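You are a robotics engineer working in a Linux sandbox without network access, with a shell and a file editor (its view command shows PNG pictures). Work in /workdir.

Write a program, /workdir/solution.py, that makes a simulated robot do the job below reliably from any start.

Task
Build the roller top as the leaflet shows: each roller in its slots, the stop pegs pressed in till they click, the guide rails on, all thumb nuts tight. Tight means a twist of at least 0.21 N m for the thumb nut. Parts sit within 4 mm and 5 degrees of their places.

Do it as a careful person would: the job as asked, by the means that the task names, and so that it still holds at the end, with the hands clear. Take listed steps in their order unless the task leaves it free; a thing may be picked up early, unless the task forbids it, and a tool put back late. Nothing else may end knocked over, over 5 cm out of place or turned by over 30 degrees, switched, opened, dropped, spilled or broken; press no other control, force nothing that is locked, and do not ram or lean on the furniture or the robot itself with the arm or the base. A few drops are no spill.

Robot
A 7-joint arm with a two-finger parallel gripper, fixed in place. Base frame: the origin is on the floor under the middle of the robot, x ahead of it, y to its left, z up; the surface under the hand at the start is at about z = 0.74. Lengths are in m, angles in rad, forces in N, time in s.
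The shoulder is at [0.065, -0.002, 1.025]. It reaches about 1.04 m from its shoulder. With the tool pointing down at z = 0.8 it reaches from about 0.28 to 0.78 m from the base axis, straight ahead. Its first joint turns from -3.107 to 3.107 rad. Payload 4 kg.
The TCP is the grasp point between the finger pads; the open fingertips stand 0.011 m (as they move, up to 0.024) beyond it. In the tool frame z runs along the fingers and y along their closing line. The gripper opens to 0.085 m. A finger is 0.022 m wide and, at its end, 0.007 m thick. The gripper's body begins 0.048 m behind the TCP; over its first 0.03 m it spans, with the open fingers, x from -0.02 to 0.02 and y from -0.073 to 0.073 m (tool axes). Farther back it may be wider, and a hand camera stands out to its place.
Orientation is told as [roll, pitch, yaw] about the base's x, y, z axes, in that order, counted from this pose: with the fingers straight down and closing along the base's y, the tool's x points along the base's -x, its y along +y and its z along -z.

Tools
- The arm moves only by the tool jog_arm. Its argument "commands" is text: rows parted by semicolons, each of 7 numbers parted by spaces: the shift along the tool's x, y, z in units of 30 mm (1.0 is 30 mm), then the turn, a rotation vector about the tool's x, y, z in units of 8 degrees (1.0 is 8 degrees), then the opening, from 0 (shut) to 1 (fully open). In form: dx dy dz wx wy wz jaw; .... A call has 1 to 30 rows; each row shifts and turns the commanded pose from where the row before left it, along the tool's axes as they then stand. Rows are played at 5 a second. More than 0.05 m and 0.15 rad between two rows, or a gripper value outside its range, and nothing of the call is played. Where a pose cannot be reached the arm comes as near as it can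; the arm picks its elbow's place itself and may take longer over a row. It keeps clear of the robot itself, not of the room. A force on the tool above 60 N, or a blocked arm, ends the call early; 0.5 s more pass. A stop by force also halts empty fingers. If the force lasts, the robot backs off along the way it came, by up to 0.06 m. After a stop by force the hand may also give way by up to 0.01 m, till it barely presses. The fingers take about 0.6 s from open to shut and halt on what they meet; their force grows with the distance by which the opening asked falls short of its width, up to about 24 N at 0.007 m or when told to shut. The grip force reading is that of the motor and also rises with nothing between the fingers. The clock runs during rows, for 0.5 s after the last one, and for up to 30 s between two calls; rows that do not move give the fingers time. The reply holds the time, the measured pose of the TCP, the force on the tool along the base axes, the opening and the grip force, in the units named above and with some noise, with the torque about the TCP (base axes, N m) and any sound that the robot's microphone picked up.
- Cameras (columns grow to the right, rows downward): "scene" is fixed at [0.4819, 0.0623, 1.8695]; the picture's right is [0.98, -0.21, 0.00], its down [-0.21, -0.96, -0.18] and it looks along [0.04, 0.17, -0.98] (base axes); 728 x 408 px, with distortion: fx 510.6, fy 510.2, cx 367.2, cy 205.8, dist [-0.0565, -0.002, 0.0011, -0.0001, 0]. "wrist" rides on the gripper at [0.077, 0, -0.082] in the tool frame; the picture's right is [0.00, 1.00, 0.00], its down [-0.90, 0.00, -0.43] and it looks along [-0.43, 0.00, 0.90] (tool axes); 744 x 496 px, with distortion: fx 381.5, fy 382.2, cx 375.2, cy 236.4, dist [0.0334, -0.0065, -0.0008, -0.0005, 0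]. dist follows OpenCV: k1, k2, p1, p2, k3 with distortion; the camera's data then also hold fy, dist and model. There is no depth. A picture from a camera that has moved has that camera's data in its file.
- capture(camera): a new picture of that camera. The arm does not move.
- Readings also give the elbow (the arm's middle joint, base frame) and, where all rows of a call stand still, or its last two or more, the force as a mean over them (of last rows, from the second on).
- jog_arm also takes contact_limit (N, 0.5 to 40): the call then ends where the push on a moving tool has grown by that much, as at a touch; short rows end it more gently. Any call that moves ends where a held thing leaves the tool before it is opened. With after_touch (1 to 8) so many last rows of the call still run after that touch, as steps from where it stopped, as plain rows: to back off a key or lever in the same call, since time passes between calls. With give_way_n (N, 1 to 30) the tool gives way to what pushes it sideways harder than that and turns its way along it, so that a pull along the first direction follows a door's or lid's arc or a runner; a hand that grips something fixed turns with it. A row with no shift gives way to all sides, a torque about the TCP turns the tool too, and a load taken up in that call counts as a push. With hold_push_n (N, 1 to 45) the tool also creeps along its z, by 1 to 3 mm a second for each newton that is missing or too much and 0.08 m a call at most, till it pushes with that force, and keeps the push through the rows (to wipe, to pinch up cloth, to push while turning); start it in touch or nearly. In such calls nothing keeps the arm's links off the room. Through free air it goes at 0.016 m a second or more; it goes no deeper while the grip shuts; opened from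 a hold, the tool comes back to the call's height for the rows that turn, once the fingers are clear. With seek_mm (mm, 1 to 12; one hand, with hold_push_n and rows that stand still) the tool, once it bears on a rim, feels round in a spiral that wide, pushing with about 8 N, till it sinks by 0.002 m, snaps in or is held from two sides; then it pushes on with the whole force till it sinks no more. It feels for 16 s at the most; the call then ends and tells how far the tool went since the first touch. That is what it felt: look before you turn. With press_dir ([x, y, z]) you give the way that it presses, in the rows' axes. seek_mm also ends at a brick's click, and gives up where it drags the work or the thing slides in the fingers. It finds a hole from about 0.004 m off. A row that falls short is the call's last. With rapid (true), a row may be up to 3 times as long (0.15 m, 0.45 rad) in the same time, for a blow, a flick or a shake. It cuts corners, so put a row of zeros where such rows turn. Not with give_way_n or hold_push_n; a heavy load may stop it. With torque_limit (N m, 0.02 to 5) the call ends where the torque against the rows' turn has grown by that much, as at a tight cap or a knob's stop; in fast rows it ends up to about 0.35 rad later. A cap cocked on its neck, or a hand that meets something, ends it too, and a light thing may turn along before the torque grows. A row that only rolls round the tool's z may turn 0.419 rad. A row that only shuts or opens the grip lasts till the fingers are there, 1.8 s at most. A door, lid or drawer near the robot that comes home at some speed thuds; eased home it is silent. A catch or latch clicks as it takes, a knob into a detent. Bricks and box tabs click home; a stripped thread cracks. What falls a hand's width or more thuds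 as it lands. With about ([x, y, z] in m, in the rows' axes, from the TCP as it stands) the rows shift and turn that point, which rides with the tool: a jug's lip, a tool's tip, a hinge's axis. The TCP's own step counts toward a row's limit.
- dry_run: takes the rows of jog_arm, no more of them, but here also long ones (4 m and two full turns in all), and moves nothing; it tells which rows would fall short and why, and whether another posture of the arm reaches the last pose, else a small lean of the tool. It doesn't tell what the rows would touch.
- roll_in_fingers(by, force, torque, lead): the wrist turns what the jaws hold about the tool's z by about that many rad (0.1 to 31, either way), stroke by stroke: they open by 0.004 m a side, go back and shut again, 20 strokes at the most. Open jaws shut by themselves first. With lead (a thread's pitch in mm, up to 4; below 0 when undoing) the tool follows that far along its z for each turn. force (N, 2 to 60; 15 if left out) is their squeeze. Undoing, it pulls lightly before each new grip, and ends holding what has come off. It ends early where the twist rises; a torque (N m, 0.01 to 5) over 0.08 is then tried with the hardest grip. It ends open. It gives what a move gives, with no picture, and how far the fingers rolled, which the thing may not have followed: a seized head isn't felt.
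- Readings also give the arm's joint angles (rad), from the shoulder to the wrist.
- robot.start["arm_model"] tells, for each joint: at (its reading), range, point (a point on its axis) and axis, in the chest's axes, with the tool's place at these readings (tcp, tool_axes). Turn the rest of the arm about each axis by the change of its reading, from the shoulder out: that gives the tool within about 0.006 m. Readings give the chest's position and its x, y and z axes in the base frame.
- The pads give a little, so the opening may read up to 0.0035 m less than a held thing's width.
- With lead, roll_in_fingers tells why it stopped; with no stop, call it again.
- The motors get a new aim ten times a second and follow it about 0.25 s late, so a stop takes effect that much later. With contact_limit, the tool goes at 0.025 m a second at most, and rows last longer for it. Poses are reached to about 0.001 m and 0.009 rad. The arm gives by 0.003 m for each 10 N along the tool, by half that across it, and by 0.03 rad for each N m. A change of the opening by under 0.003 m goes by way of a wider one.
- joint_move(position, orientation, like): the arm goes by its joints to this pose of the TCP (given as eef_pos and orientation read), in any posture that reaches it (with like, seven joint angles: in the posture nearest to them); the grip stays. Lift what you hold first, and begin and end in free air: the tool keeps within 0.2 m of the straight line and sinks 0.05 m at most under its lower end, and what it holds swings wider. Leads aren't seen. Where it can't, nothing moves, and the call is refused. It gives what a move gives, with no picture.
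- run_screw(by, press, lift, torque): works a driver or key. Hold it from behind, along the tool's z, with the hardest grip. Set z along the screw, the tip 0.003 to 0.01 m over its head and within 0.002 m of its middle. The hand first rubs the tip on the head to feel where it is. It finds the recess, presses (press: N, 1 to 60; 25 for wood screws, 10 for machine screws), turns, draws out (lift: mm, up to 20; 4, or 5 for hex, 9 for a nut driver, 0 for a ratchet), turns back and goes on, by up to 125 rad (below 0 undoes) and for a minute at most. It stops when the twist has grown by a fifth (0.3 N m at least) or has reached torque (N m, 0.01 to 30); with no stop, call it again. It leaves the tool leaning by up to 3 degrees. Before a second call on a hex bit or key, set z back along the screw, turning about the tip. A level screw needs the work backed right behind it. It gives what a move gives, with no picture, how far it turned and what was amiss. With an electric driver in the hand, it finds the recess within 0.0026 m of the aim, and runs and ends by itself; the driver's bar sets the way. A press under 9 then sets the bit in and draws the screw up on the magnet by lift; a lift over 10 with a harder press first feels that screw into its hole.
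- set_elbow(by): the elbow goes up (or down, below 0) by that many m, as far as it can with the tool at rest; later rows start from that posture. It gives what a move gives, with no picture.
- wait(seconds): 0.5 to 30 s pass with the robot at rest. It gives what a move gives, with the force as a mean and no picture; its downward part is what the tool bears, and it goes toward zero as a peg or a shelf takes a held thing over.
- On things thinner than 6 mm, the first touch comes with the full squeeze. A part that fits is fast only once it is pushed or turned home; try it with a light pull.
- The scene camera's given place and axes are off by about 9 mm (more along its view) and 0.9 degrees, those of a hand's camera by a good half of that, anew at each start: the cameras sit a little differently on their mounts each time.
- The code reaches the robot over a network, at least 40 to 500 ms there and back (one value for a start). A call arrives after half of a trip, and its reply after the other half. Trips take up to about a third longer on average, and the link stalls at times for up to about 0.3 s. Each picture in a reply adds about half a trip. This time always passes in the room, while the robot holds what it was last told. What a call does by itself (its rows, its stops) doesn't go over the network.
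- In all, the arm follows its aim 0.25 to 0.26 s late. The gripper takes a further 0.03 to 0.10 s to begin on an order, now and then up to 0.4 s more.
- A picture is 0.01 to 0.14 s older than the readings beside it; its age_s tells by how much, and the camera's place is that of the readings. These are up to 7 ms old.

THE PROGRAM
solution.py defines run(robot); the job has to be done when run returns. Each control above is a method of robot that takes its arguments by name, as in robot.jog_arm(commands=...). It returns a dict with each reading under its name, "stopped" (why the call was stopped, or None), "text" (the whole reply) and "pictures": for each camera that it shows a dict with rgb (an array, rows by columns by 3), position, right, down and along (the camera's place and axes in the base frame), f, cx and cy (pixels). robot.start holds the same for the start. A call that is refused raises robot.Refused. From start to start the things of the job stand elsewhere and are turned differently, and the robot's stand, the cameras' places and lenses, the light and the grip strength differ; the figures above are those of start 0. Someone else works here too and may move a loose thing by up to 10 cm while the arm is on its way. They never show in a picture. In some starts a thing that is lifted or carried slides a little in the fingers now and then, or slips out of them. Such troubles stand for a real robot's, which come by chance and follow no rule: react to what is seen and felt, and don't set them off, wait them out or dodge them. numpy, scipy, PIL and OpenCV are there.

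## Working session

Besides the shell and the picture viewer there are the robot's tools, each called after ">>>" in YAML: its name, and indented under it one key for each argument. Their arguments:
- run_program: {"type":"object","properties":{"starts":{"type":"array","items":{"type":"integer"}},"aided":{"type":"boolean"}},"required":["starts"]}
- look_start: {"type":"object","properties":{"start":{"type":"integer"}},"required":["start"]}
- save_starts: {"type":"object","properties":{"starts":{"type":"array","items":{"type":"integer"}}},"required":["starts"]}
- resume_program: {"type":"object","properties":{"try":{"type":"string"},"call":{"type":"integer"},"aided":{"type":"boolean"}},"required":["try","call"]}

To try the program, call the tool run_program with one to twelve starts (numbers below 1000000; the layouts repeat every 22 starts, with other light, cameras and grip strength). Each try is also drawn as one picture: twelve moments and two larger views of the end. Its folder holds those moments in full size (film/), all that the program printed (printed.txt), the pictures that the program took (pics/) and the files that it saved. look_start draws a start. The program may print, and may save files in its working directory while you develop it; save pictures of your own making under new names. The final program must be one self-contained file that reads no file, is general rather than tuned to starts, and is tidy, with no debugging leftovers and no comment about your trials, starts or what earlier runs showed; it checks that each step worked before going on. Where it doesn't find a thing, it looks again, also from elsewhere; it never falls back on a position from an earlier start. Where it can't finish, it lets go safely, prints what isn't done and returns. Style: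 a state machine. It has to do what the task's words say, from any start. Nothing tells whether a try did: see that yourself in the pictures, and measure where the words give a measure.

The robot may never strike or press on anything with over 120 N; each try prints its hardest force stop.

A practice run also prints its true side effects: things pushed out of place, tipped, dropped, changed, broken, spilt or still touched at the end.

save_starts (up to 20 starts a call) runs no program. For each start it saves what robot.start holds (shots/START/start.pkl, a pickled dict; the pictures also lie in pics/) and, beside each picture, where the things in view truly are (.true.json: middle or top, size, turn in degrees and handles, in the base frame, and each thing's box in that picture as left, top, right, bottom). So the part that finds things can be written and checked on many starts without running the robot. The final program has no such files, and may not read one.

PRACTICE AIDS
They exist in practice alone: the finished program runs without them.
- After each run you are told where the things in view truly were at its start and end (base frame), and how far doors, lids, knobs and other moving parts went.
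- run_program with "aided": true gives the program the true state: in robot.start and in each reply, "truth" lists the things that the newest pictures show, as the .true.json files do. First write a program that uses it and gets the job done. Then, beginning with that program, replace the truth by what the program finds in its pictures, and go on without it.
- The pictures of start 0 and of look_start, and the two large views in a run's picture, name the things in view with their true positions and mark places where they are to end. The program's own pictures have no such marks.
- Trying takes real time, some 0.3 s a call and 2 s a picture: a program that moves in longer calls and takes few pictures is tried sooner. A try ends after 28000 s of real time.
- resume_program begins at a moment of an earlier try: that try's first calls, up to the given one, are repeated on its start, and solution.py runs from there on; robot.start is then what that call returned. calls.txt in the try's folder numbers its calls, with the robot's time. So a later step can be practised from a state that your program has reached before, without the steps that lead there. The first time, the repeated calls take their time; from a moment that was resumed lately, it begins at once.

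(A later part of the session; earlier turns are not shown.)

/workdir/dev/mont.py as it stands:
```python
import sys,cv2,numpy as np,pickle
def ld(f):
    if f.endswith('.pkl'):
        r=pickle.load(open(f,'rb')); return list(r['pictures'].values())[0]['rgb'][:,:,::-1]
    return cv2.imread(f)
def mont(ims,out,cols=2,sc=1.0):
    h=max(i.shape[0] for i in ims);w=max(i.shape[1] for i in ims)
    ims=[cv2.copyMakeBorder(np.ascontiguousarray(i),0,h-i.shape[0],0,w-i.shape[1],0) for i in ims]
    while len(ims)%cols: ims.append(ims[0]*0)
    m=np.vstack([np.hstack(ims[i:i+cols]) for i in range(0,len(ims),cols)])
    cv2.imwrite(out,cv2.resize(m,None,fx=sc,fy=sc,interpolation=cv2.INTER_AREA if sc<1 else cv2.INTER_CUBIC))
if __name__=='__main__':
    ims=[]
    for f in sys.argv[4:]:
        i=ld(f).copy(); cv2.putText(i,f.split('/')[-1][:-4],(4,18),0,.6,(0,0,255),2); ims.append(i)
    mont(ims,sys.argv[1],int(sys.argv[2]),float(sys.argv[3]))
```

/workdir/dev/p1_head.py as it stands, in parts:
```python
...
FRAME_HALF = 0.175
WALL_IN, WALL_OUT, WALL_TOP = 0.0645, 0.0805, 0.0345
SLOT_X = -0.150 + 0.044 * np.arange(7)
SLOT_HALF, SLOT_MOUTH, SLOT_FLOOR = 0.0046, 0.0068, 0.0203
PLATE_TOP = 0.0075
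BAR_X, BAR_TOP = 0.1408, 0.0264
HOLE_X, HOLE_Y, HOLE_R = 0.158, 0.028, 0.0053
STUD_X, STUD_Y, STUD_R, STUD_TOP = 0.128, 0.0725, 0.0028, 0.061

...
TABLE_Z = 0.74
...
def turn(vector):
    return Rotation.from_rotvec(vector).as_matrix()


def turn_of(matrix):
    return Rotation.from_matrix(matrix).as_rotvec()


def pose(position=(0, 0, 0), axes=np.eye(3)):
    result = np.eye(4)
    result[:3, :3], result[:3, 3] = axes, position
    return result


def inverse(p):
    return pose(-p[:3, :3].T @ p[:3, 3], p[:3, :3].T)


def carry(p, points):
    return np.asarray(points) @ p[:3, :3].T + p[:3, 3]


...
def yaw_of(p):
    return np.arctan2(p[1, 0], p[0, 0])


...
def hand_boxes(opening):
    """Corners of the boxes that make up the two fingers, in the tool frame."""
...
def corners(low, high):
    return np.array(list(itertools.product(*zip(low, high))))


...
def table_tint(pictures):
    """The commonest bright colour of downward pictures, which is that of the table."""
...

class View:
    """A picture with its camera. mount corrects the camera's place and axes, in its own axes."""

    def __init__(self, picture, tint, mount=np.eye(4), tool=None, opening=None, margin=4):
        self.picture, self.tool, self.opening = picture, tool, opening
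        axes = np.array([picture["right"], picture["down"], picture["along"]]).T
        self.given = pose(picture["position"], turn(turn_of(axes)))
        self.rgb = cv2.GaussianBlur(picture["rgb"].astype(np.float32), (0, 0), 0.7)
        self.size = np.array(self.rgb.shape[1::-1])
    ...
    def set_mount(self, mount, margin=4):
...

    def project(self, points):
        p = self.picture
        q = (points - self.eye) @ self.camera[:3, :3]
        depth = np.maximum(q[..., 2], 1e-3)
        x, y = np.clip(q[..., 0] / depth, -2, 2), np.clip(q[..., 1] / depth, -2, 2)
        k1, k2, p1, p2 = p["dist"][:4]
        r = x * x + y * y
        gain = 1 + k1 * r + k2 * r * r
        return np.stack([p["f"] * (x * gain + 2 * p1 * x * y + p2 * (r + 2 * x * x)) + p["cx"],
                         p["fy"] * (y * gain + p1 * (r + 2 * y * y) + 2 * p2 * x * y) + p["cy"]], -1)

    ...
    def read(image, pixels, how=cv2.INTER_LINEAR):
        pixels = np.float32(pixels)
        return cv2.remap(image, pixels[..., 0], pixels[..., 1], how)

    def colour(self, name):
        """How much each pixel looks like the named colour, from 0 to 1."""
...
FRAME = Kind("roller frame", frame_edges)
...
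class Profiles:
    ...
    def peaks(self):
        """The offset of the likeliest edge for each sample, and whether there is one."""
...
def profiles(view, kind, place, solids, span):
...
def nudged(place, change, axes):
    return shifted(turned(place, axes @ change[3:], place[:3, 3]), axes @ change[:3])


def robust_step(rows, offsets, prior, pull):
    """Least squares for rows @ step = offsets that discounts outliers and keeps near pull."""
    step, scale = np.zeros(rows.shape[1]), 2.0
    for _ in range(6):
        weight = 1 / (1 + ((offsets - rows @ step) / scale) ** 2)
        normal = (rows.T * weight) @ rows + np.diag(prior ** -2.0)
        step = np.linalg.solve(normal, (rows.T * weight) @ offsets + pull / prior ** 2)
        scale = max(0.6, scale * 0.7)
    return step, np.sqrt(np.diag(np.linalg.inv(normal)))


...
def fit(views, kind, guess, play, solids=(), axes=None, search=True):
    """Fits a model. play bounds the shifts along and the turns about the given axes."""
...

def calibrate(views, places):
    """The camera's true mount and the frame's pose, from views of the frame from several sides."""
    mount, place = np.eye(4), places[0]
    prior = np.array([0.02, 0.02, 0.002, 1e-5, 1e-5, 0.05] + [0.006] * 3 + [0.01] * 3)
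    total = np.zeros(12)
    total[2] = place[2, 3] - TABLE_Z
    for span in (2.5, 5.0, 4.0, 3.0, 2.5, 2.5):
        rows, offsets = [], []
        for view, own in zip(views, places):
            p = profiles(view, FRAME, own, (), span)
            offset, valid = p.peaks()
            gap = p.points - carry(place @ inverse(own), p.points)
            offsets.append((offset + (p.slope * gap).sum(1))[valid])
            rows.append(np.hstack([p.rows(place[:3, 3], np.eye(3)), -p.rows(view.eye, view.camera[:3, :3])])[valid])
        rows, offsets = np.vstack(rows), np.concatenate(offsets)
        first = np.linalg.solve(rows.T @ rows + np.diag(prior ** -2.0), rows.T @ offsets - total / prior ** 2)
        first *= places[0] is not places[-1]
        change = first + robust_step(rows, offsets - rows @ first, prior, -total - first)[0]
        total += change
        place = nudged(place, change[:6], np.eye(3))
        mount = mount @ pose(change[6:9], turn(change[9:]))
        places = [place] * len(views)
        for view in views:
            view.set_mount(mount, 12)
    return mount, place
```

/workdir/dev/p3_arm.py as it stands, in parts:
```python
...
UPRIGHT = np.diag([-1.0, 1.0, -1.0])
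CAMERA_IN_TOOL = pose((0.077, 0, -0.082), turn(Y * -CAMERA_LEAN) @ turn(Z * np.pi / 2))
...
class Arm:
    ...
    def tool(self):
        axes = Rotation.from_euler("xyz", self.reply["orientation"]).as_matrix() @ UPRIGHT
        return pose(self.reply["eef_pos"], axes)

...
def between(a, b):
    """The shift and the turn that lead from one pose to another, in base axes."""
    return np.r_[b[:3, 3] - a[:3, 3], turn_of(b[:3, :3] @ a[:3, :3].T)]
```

View /workdir/dev/v/leaf.png

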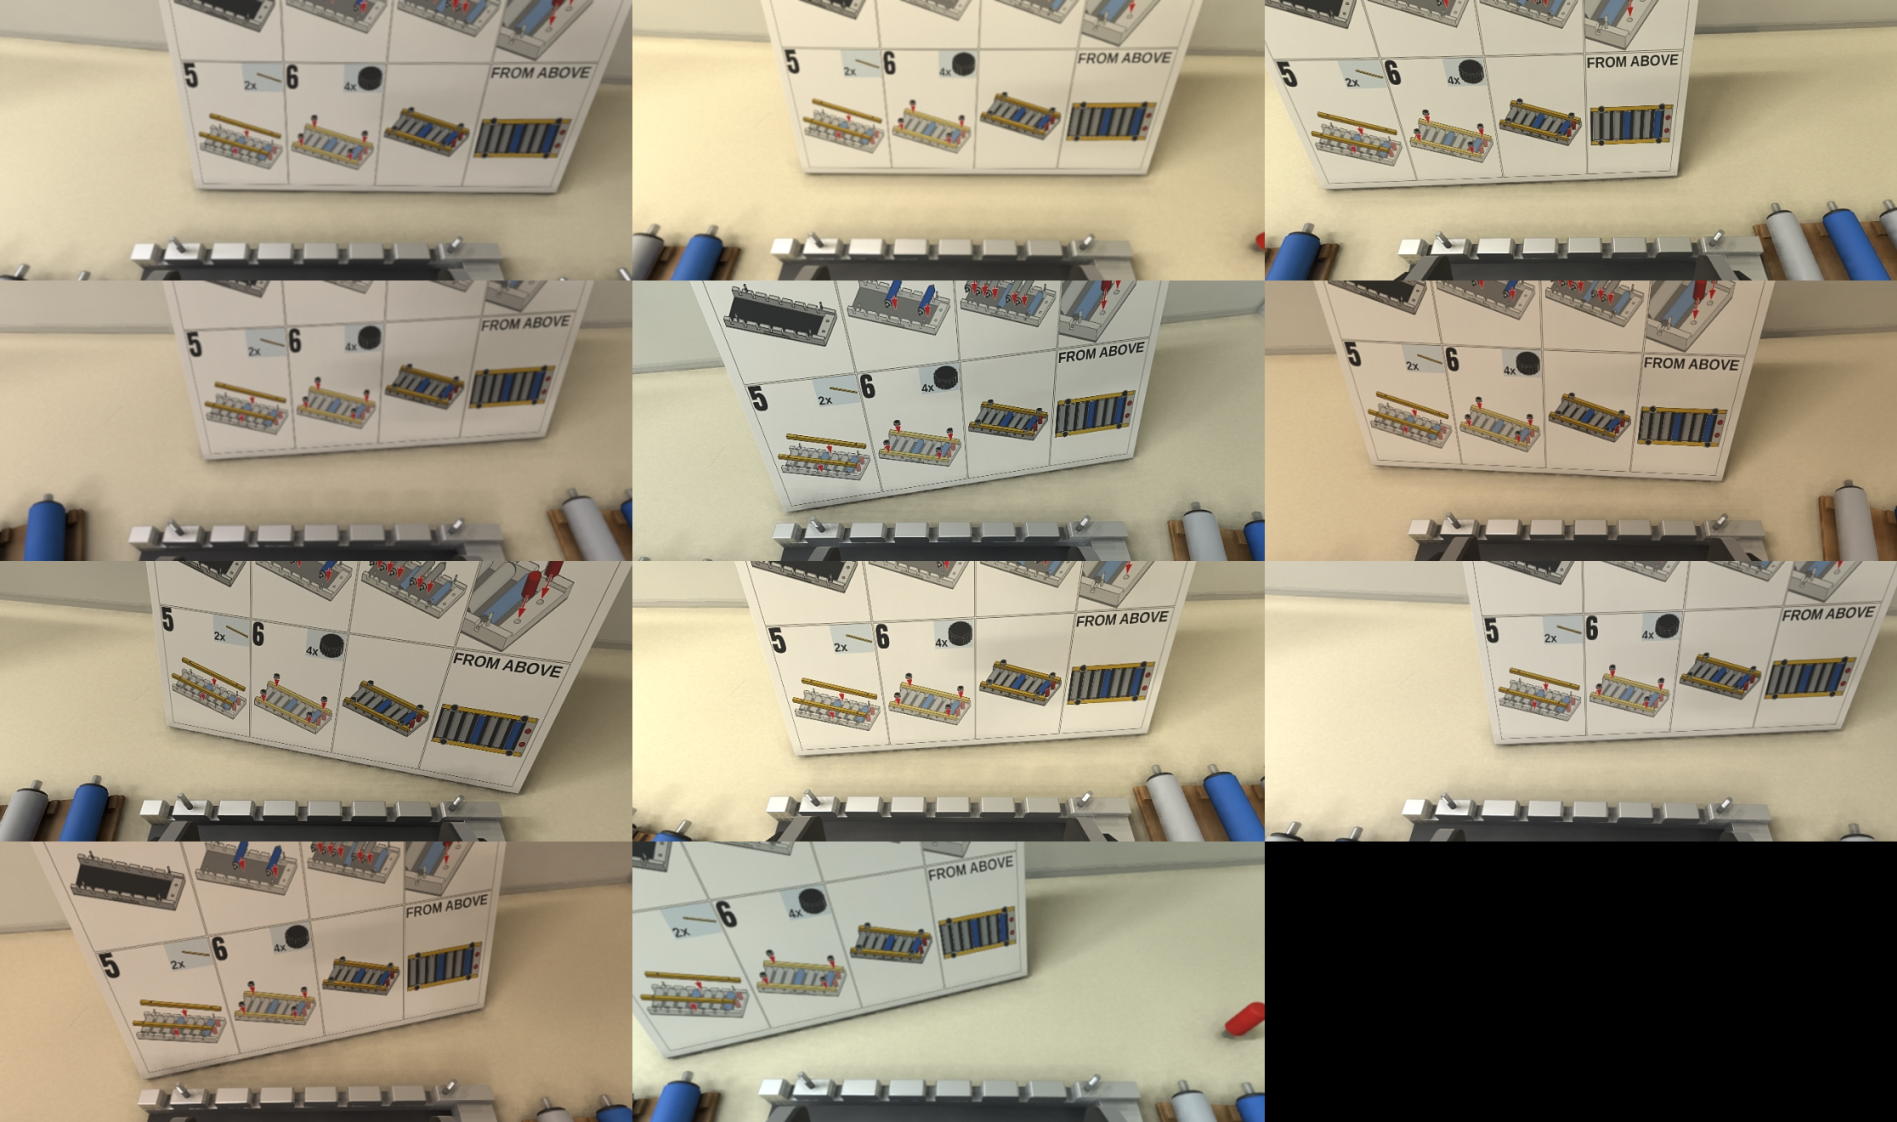

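```bash
cd /workdir; cat > dev/t2.py <<'E'
import sys,pickle,time; sys.path.insert(0,'/workdir/dev')
src=open('/workdir/dev/p1_head.py').read()+open('/workdir/dev/p3_arm.py').read()
exec(src)
from mont import mont
np.set_printoptions(precision=1,suppress=True,linewidth=200)
S=[44,45,46,47,48,49,50,51,57,60,64]
def load(s): return pickle.load(open(f'/workdir/runs/010_start{s}/views.pkl','rb'))
def toolof(l): return pose(l['eef_pos'],Rotation.from_euler('xyz',l['orientation']).as_matrix()@UPRIGHT)
def truth(o):
    T=[]
    for v in o.values():
        for t in v['truth']:
            if not any(np.allclose(t['centre'],u['centre'],atol=.002) for u in T): T.append(t)
    return T
if __name__=='__main__':
  for s in S[:6]:
    o=load(s); tint=table_tint([o[k]['pictures']['wrist'] for k in ('s0','s1','s2')])
    f=[t for t in truth(o) if 'frame' in t['name']][0]; F0=pose((*f['centre'][:2],.74),turn(Z*np.radians(f['yaw'])))
    print(s,f['centre'],f['yaw'])
    for mode in (0,1):
      V={}
      for k in ['s1']+['c%d'%i for i in range(7)]:
        v=View(o[k]['pictures']['wrist'],tint,np.eye(4),toolof(o[k]['last']),.085,20)
        if mode: v.given=v.tool@CAMERA_IN_TOOL; v.set_mount(np.eye(4),20)
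        v.f=fit([v],FRAME,F0,(.014,.014,.01,.015,.015,.03)); V[k]=v
      if not mode: print([(round(float(v.f.support),2),v.f.found) for v in V.values()])
      for names in (list(V),['s1','c1','c3','c4'],['c0','c2','c5','c6']):
        vs=[V[k] for k in names]
        for v in vs: v.set_mount(np.eye(4),20)
        m,F=calibrate(vs,[v.f.place for v in vs])
        for v in V.values(): v.set_mount(m,6)
        d=np.array([between(F,fit([v],FRAME,F,(.004,.004,.0002,0,0,.01),search=False).place) for v in V.values()])*1e3
        print('  ',mode,m[:3,3]*1e3,turn_of(m[:3,:3])*1e3,F[:3,3]*1e3,round(yaw_of(F)*1e3,1),'rms',np.round(np.sqrt((d[:,[0,1,5]]**2).mean(0)),2).tolist())
E
python3 dev/t2.py
```

```text
44 [0.637, 0.32, 0.77] -38.0
[(0.81, 353), (0.83, 284), (0.86, 122), (0.76, 97), (0.79, 145), (0.78, 145), (0.81, 151), (0.75, 179)]
   0 [ 3.4 -0.3  5.8] [2.4 0.9 4.4] [637.1 319.9 739.6] -664.5 rms [0.08, 0.09, 0.73]
   0 [ 3.3 -0.7  7. ] [2.2 1.3 2.7] [636.9 319.9 738.6] -663.4 rms [0.26, 0.19, 0.79]
   0 [ 3.4 -0.4  5.5] [1.9 0.9 5.3] [637.1 319.9 739.8] -664.7 rms [0.09, 0.17, 1.21]
   1 [ 3.2 -0.8  6.8] [1.3 1.5 4.9] [637.  319.6 738.8] -664.1 rms [0.17, 0.1, 1.18]
   1 [ 3.1 -0.6  6.1] [1.6 1.6 5.4] [637.1 319.6 739.3] -665.7 rms [0.21, 0.14, 1.55]
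   1 [ 3.6 -0.6  5.7] [2.  0.  4.3] [636.9 319.6 739.7] -662.6 rms [0.24, 0.28, 1.76]
45 [0.461, -0.448, 0.77] -132.0
[(0.86, 377), (0.85, 288), (0.85, 132), (0.85, 128), (0.84, 191), (0.82, 162), (0.89, 144), (0.79, 208)]
   0 [ 0.9 -1.5 -1.1] [-6.3 -1.3  2.3] [ 460.3 -447.5  740. ] -2310.7 rms [0.1, 0.09, 0.68]
   0 [ 1.1 -0.5 -2.9] [-4.5 -2.1  3.6] [ 460.3 -447.4  741.9] -2311.6 rms [0.36, 0.28, 0.59]
   0 [ 0.7 -1.4 -0.8] [-5.4 -0.1  1.1] [ 460.4 -447.6  739.8] -2309.7 rms [0.16, 0.25, 1.11]
   1 [ 0.8 -1.4 -0. ] [-4.3 -1.1  1.2] [ 460.8 -447.7  738.6] -2309.3 rms [0.11, 0.04, 0.88]
   1 [ 0.8 -1.4 -0.2] [-4.3 -1.3  2. ] [ 460.9 -447.7  738.7] -2309.4 rms [0.12, 0.09, 0.98]
   1 [ 0.6 -1.3 -0.5] [-4.2 -0.   2.1] [ 460.8 -447.6  739.1] -2310.8 rms [0.16, 0.19, 1.47]
46 [0.567, 0.22, 0.77] -47.0
[(0.87, 358), (0.9, 314), (0.94, 144), (0.88, 113), (0.89, 173), (0.89, 182), (0.88, 174), (0.82, 206)]
   0 [3.9 3.6 2. ] [ 3.  -0.5  1.8] [566.8 220.9 739.5] -812.8 rms [0.08, 0.07, 0.25]
   0 [3.9 3.1 3.1] [ 2.1 -0.2  0.5] [566.7 220.8 738.4] -811.6 rms [0.22, 0.18, 0.22]
   0 [3.9 3.4 2.3] [ 2.1 -0.3  2.1] [566.8 220.9 739.2] -813.4 rms [0.15, 0.06, 0.53]
   1 [4.3 3.8 1.6] [ 3.8 -2.5  1.8] [567.1 220.3 739.7] -811.5 rms [0.1, 0.11, 0.91]
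   1 [4.3 3.7 1.8] [ 3.7 -2.9  1.5] [567.  220.3 739.4] -811.1 rms [0.07, 0.13, 1.0]
   1 [3.9 3.4 2.1] [ 2.3 -0.5  2.3] [567.1 220.3 739.4] -812.1 rms [0.09, 0.33, 0.9]
47 [0.547, 0.298, 0.77] -46.0
[(0.87, 325), (0.84, 279), (0.83, 121), (0.8, 102), (0.88, 166), (0.79, 150), (0.87, 148), (0.71, 180)]
   0 [-0.4 -1.7  8.8] [1.2 6.5 2.2] [546.6 298.6 740.2] -801.7 rms [0.2, 0.28, 2.04]
   0 [-0.6 -2.6 11.4] [-0.6  8.  -1.1] [546.4 298.5 737.9] -799.6 rms [0.53, 0.47, 2.5]
   0 [ 0.1 -1.1  7.4] [3.7 4.4 3.6] [546.5 298.3 741.2] -801.9 rms [0.28, 0.59, 2.31]
   1 [-0.6 -1.8  9.9] [2.  7.1 2.1] [546.7 298.2 738.7] -800.4 rms [0.15, 0.21, 1.65]
   1 [-0.8 -1.9  9.9] [2.3 7.9 2. ] [546.8 298.3 739.1] -801.0 rms [0.17, 0.19, 1.65]
   1 [-0.4 -1.4  9.1] [3.  6.1 4.3] [546.6 297.9 739.2] -801.7 rms [0.24, 0.41, 1.83]
48 [0.531, 0.355, 0.77] -54.0
[(0.9, 371), (0.89, 309), (0.92, 156), (0.87, 145), (0.79, 178), (0.9, 179), (0.9, 140), (0.91, 261)]
   0 [-1.  -1.4 -7.5] [5.5 1.7 0.8] [530.4 355.5 740.1] -936.9 rms [0.11, 0.11, 0.4]
   0 [-1.1 -2.2 -6.1] [ 3.8  2.3 -0.6] [530.3 355.5 738.7] -935.6 rms [0.3, 0.21, 0.51]
   0 [-0.9 -1.8 -7.9] [3.6 1.2 3.4] [530.2 355.3 740.4] -939.5 rms [0.31, 0.22, 0.39]
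   1 [-1.1 -1.8 -7.4] [4.5 2.1 2.2] [530.6 354.7 739.7] -937.2 rms [0.1, 0.2, 0.92]
   1 [-1.3 -2.1 -7. ] [3.6 3.  1.1] [530.6 354.8 739.4] -936.8 rms [0.18, 0.18, 1.08]
   1 [-1.  -1.4 -7.2] [6.2 1.4 2.3] [530.6 354.6 739.5] -937.1 rms [0.09, 0.32, 0.8]
49 [0.565, 0.25, 0.77] -49.0
[(0.91, 332), (0.89, 305), (0.94, 142), (0.88, 117), (0.91, 199), (0.88, 191), (0.88, 175), (0.87, 227)]
   0 [-3.3  2.2 -6.1] [ 5.1 -1.4 -1.6] [564.4 249.1 740.4] -855.2 rms [0.11, 0.09, 0.53]
   0 [-3.2  2.4 -6.4] [ 5.3 -1.3 -2.2] [564.4 249.  740.7] -854.9 rms [0.16, 0.15, 0.72]
   0 [-3.3  2.4 -5.8] [ 6.4 -1.4 -0.6] [564.4 249.1 740.1] -855.9 rms [0.26, 0.08, 0.54]
   1 [-3.8  2.  -5.2] [ 4.7  1.  -1.7] [564.7 249.6 739.4] -855.5 rms [0.1, 0.09, 0.5]
   1 [-3.7  1.9 -5. ] [ 4.6  1.1 -2.1] [564.7 249.5 739.2] -855.5 rms [0.15, 0.09, 0.69]
   1 [-3.8  2.1 -5.2] [ 5.3  1.1 -2.2] [564.7 249.6 739.4] -854.7 rms [0.12, 0.14, 0.51]
```

```bash
cd /workdir; python3 - <<'E'
s=open('dev/p1_head.py').read()
s=s.replace("0.0645, 0.0805, 0.0345","0.0645, 0.0805, 0.034").replace("0.0046, 0.0068, 0.0203","0.0046, 0.0068, 0.020").replace("PLATE_TOP = 0.0075","PLATE_TOP = 0.007").replace("0.1408, 0.0264","0.1408, 0.026").replace("0.0028, 0.061","0.0028, 0.060")
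old=s[s.index('class View:'):s.index('    def project(self')]
new='''def camera_pose(picture):
    axes = np.array([picture["right"], picture["down"], picture["along"]]).T
    return pose(picture["position"], turn(turn_of(axes)))


class View:
    """A picture with its camera. That of the wrist sits at mount on the tool."""

    def __init__(self, picture, tint, tool=None, mount=None, opening=None, margin=4):
        self.picture, self.tool, self.opening = picture, tool, opening
        self.rgb = cv2.GaussianBlur(picture["rgb"].astype(np.float32), (0, 0), 0.7)
        self.size = np.array(self.rgb.shape[1::-1])
        self.tint = np.float32(tint)
        self.layers = {}
        self.set_mount(mount, margin)

    def set_mount(self, mount, margin=4):
        """Places the camera, and marks the pixels that the fingers leave open."""
        self.camera = camera_pose(self.picture) if self.tool is None else self.tool @ mount
        self.eye = self.camera[:3, 3]
        hand = np.zeros(self.rgb.shape[:2], np.uint8)
        if self.tool is not None:
            for box in hand_boxes(self.opening):
                outline = self.project(carry(self.tool, corners(*box)))
                cv2.fillConvexPoly(hand, cv2.convexHull(outline.astype(np.int32)), 1)
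            hand = cv2.dilate(hand, np.ones((2 * margin + 1,) * 2, np.uint8))
        self.open = np.float32(hand == 0)

'''
s=s.replace(old,new)
old=s[s.index('def calibrate'):]
new='''def calibrate(views, places, mount):
    """The camera's true mount and the frame's pose, from the frame as fitted in each view."""
    place = places[0]
    prior = np.array([0.02, 0.02, 0.0005, 1e-5, 1e-5, 0.05] + [0.006] * 3 + [0.01] * 3)
    total = np.zeros(12)
    total[2] = place[2, 3] - TABLE_Z
    for span in (2.5, 5.0, 4.0, 3.0, 2.5, 2.5):
        rows, offsets = [], []
        for view, own in zip(views, places):
            p = profiles(view, FRAME, own, (), span)
            offset, valid = p.peaks()
            gap = p.points - carry(place @ inverse(own), p.points)
            offsets.append((offset + (p.slope * gap).sum(1))[valid])
            rows.append(np.hstack([p.rows(place[:3, 3], np.eye(3)), -p.rows(view.eye, view.camera[:3, :3])])[valid])
        rows, offsets = np.vstack(rows), np.concatenate(offsets)
        change = robust_step(rows, offsets, prior, -total, scale=2.0 if places[0] is places[-1] else 20.0)[0]
        total += change
        place = nudged(place, change[:6], np.eye(3))
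        mount = mount @ pose(change[6:9], turn(change[9:]))
        places = [place] * len(views)
        for view in views:
            view.set_mount(mount, 8)
    return mount, place
'''
s=s.replace(old,new)
s=s.replace('''def robust_step(rows, offsets, prior, pull):''','''def robust_step(rows, offsets, prior, pull, scale=2.0):''').replace("step, scale = np.zeros(rows.shape[1]), 2.0","step = np.zeros(rows.shape[1])")
open('dev/p1_head.py','w').write(s)
t=open('dev/t2.py').read()
t=t[:t.index("if __name__")]+'''def prep(s):
    o=load(s); tint=table_tint([o[k]['pictures']['wrist'] for k in ('s0','s1','s2')])
    T=truth(o); f=[t for t in T if 'frame' in t['name']][0]; F0=pose((*f['centre'][:2],.74),turn(Z*np.radians(f['yaw'])))
    V={k:View(o[k]['pictures']['wrist'],tint,toolof(o[k]['last']),CAMERA_IN_TOOL,.085,20) for k in o}
    try: m,F=pickle.load(open(f'/workdir/dev/cal{s}.pkl','rb'))
    except (FileNotFoundError,ValueError):
        vs=[V[k] for k in ('s1','c0','c1','c3','c4','c5')]
        m,F=calibrate(vs,[fit([v],FRAME,F0,(.014,.014,.01,.015,.015,.03)).place for v in vs],CAMERA_IN_TOOL)
        pickle.dump((m,F),open(f'/workdir/dev/cal{s}.pkl','wb'))
    for v in V.values(): v.set_mount(m)
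    return V,m,F,T
COL={'red':(0,0,255),'blue':(255,0,0),'yellow':(0,220,255),'grey':(255,255,255),'dark':(255,0,255),'wood':(0,90,150),'table':(60,110,60)}
def classes(v):
    im=sum(v.colour(k)[...,None]*np.array(c) for k,c in COL.items())*v.open[...,None]
    return np.uint8(np.clip(im,0,255))
if __name__=='__main__':
    ims=[]
    for s in S:
        V,m,F,T=prep(s); print(s,between(CAMERA_IN_TOOL,m)*1e3,F[:3,3]*1e3)
        if s in (44,47,51,64): ims+=[V['s0'].picture['rgb'][:,:,::-1],classes(V['s0']),classes(V['s2'])]
    mont(ims,'/workdir/dev/v/a.png',3,.85)
'''
open('dev/t2.py','w').write(t)
E
python3 dev/t2.py
```

```text
44 [-2.2  3.3  6.5 -3.6  0.9  4. ] [637.  319.5 739.2]
45 [ 1.2  0.7  0.5  0.5 -4.2  1.7] [ 460.9 -447.6  739.1]
46 [-4.1  4.3 -0.1  1.5  3.9  2.7] [567.  220.3 740.2]
47 [-2.5 -0.6  9.6 -7.2  2.2 -0.9] [546.8 298.3 739.5]
48 [ 4.9 -1.2 -5.7 -2.6  4.   0.8] [530.6 354.8 740.1]
49 [ 0.5 -3.7 -5.5 -0.1  4.5 -1.7] [564.7 249.6 739.9]
50 [-1.2  0.7 -0.3  5.1  3.5  0.5] [579.9 314.9 739.8]
51 [-2.1  2.  -0.   1.1 -7.2 -6.8] [480.5 283.  739.6]
57 [-1.6 -3.   6.2  3.7 -4.9 -8.6] [571.8 401.3 739.3]
60 [ 6.5  2.3 -2.7 -3.6  4.4  2.6] [610.9 272.3 739.5]
64 [-7.8  1.3 11.6 -1.5 -3.   0.2] [547.9 351.7 740.3]
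```

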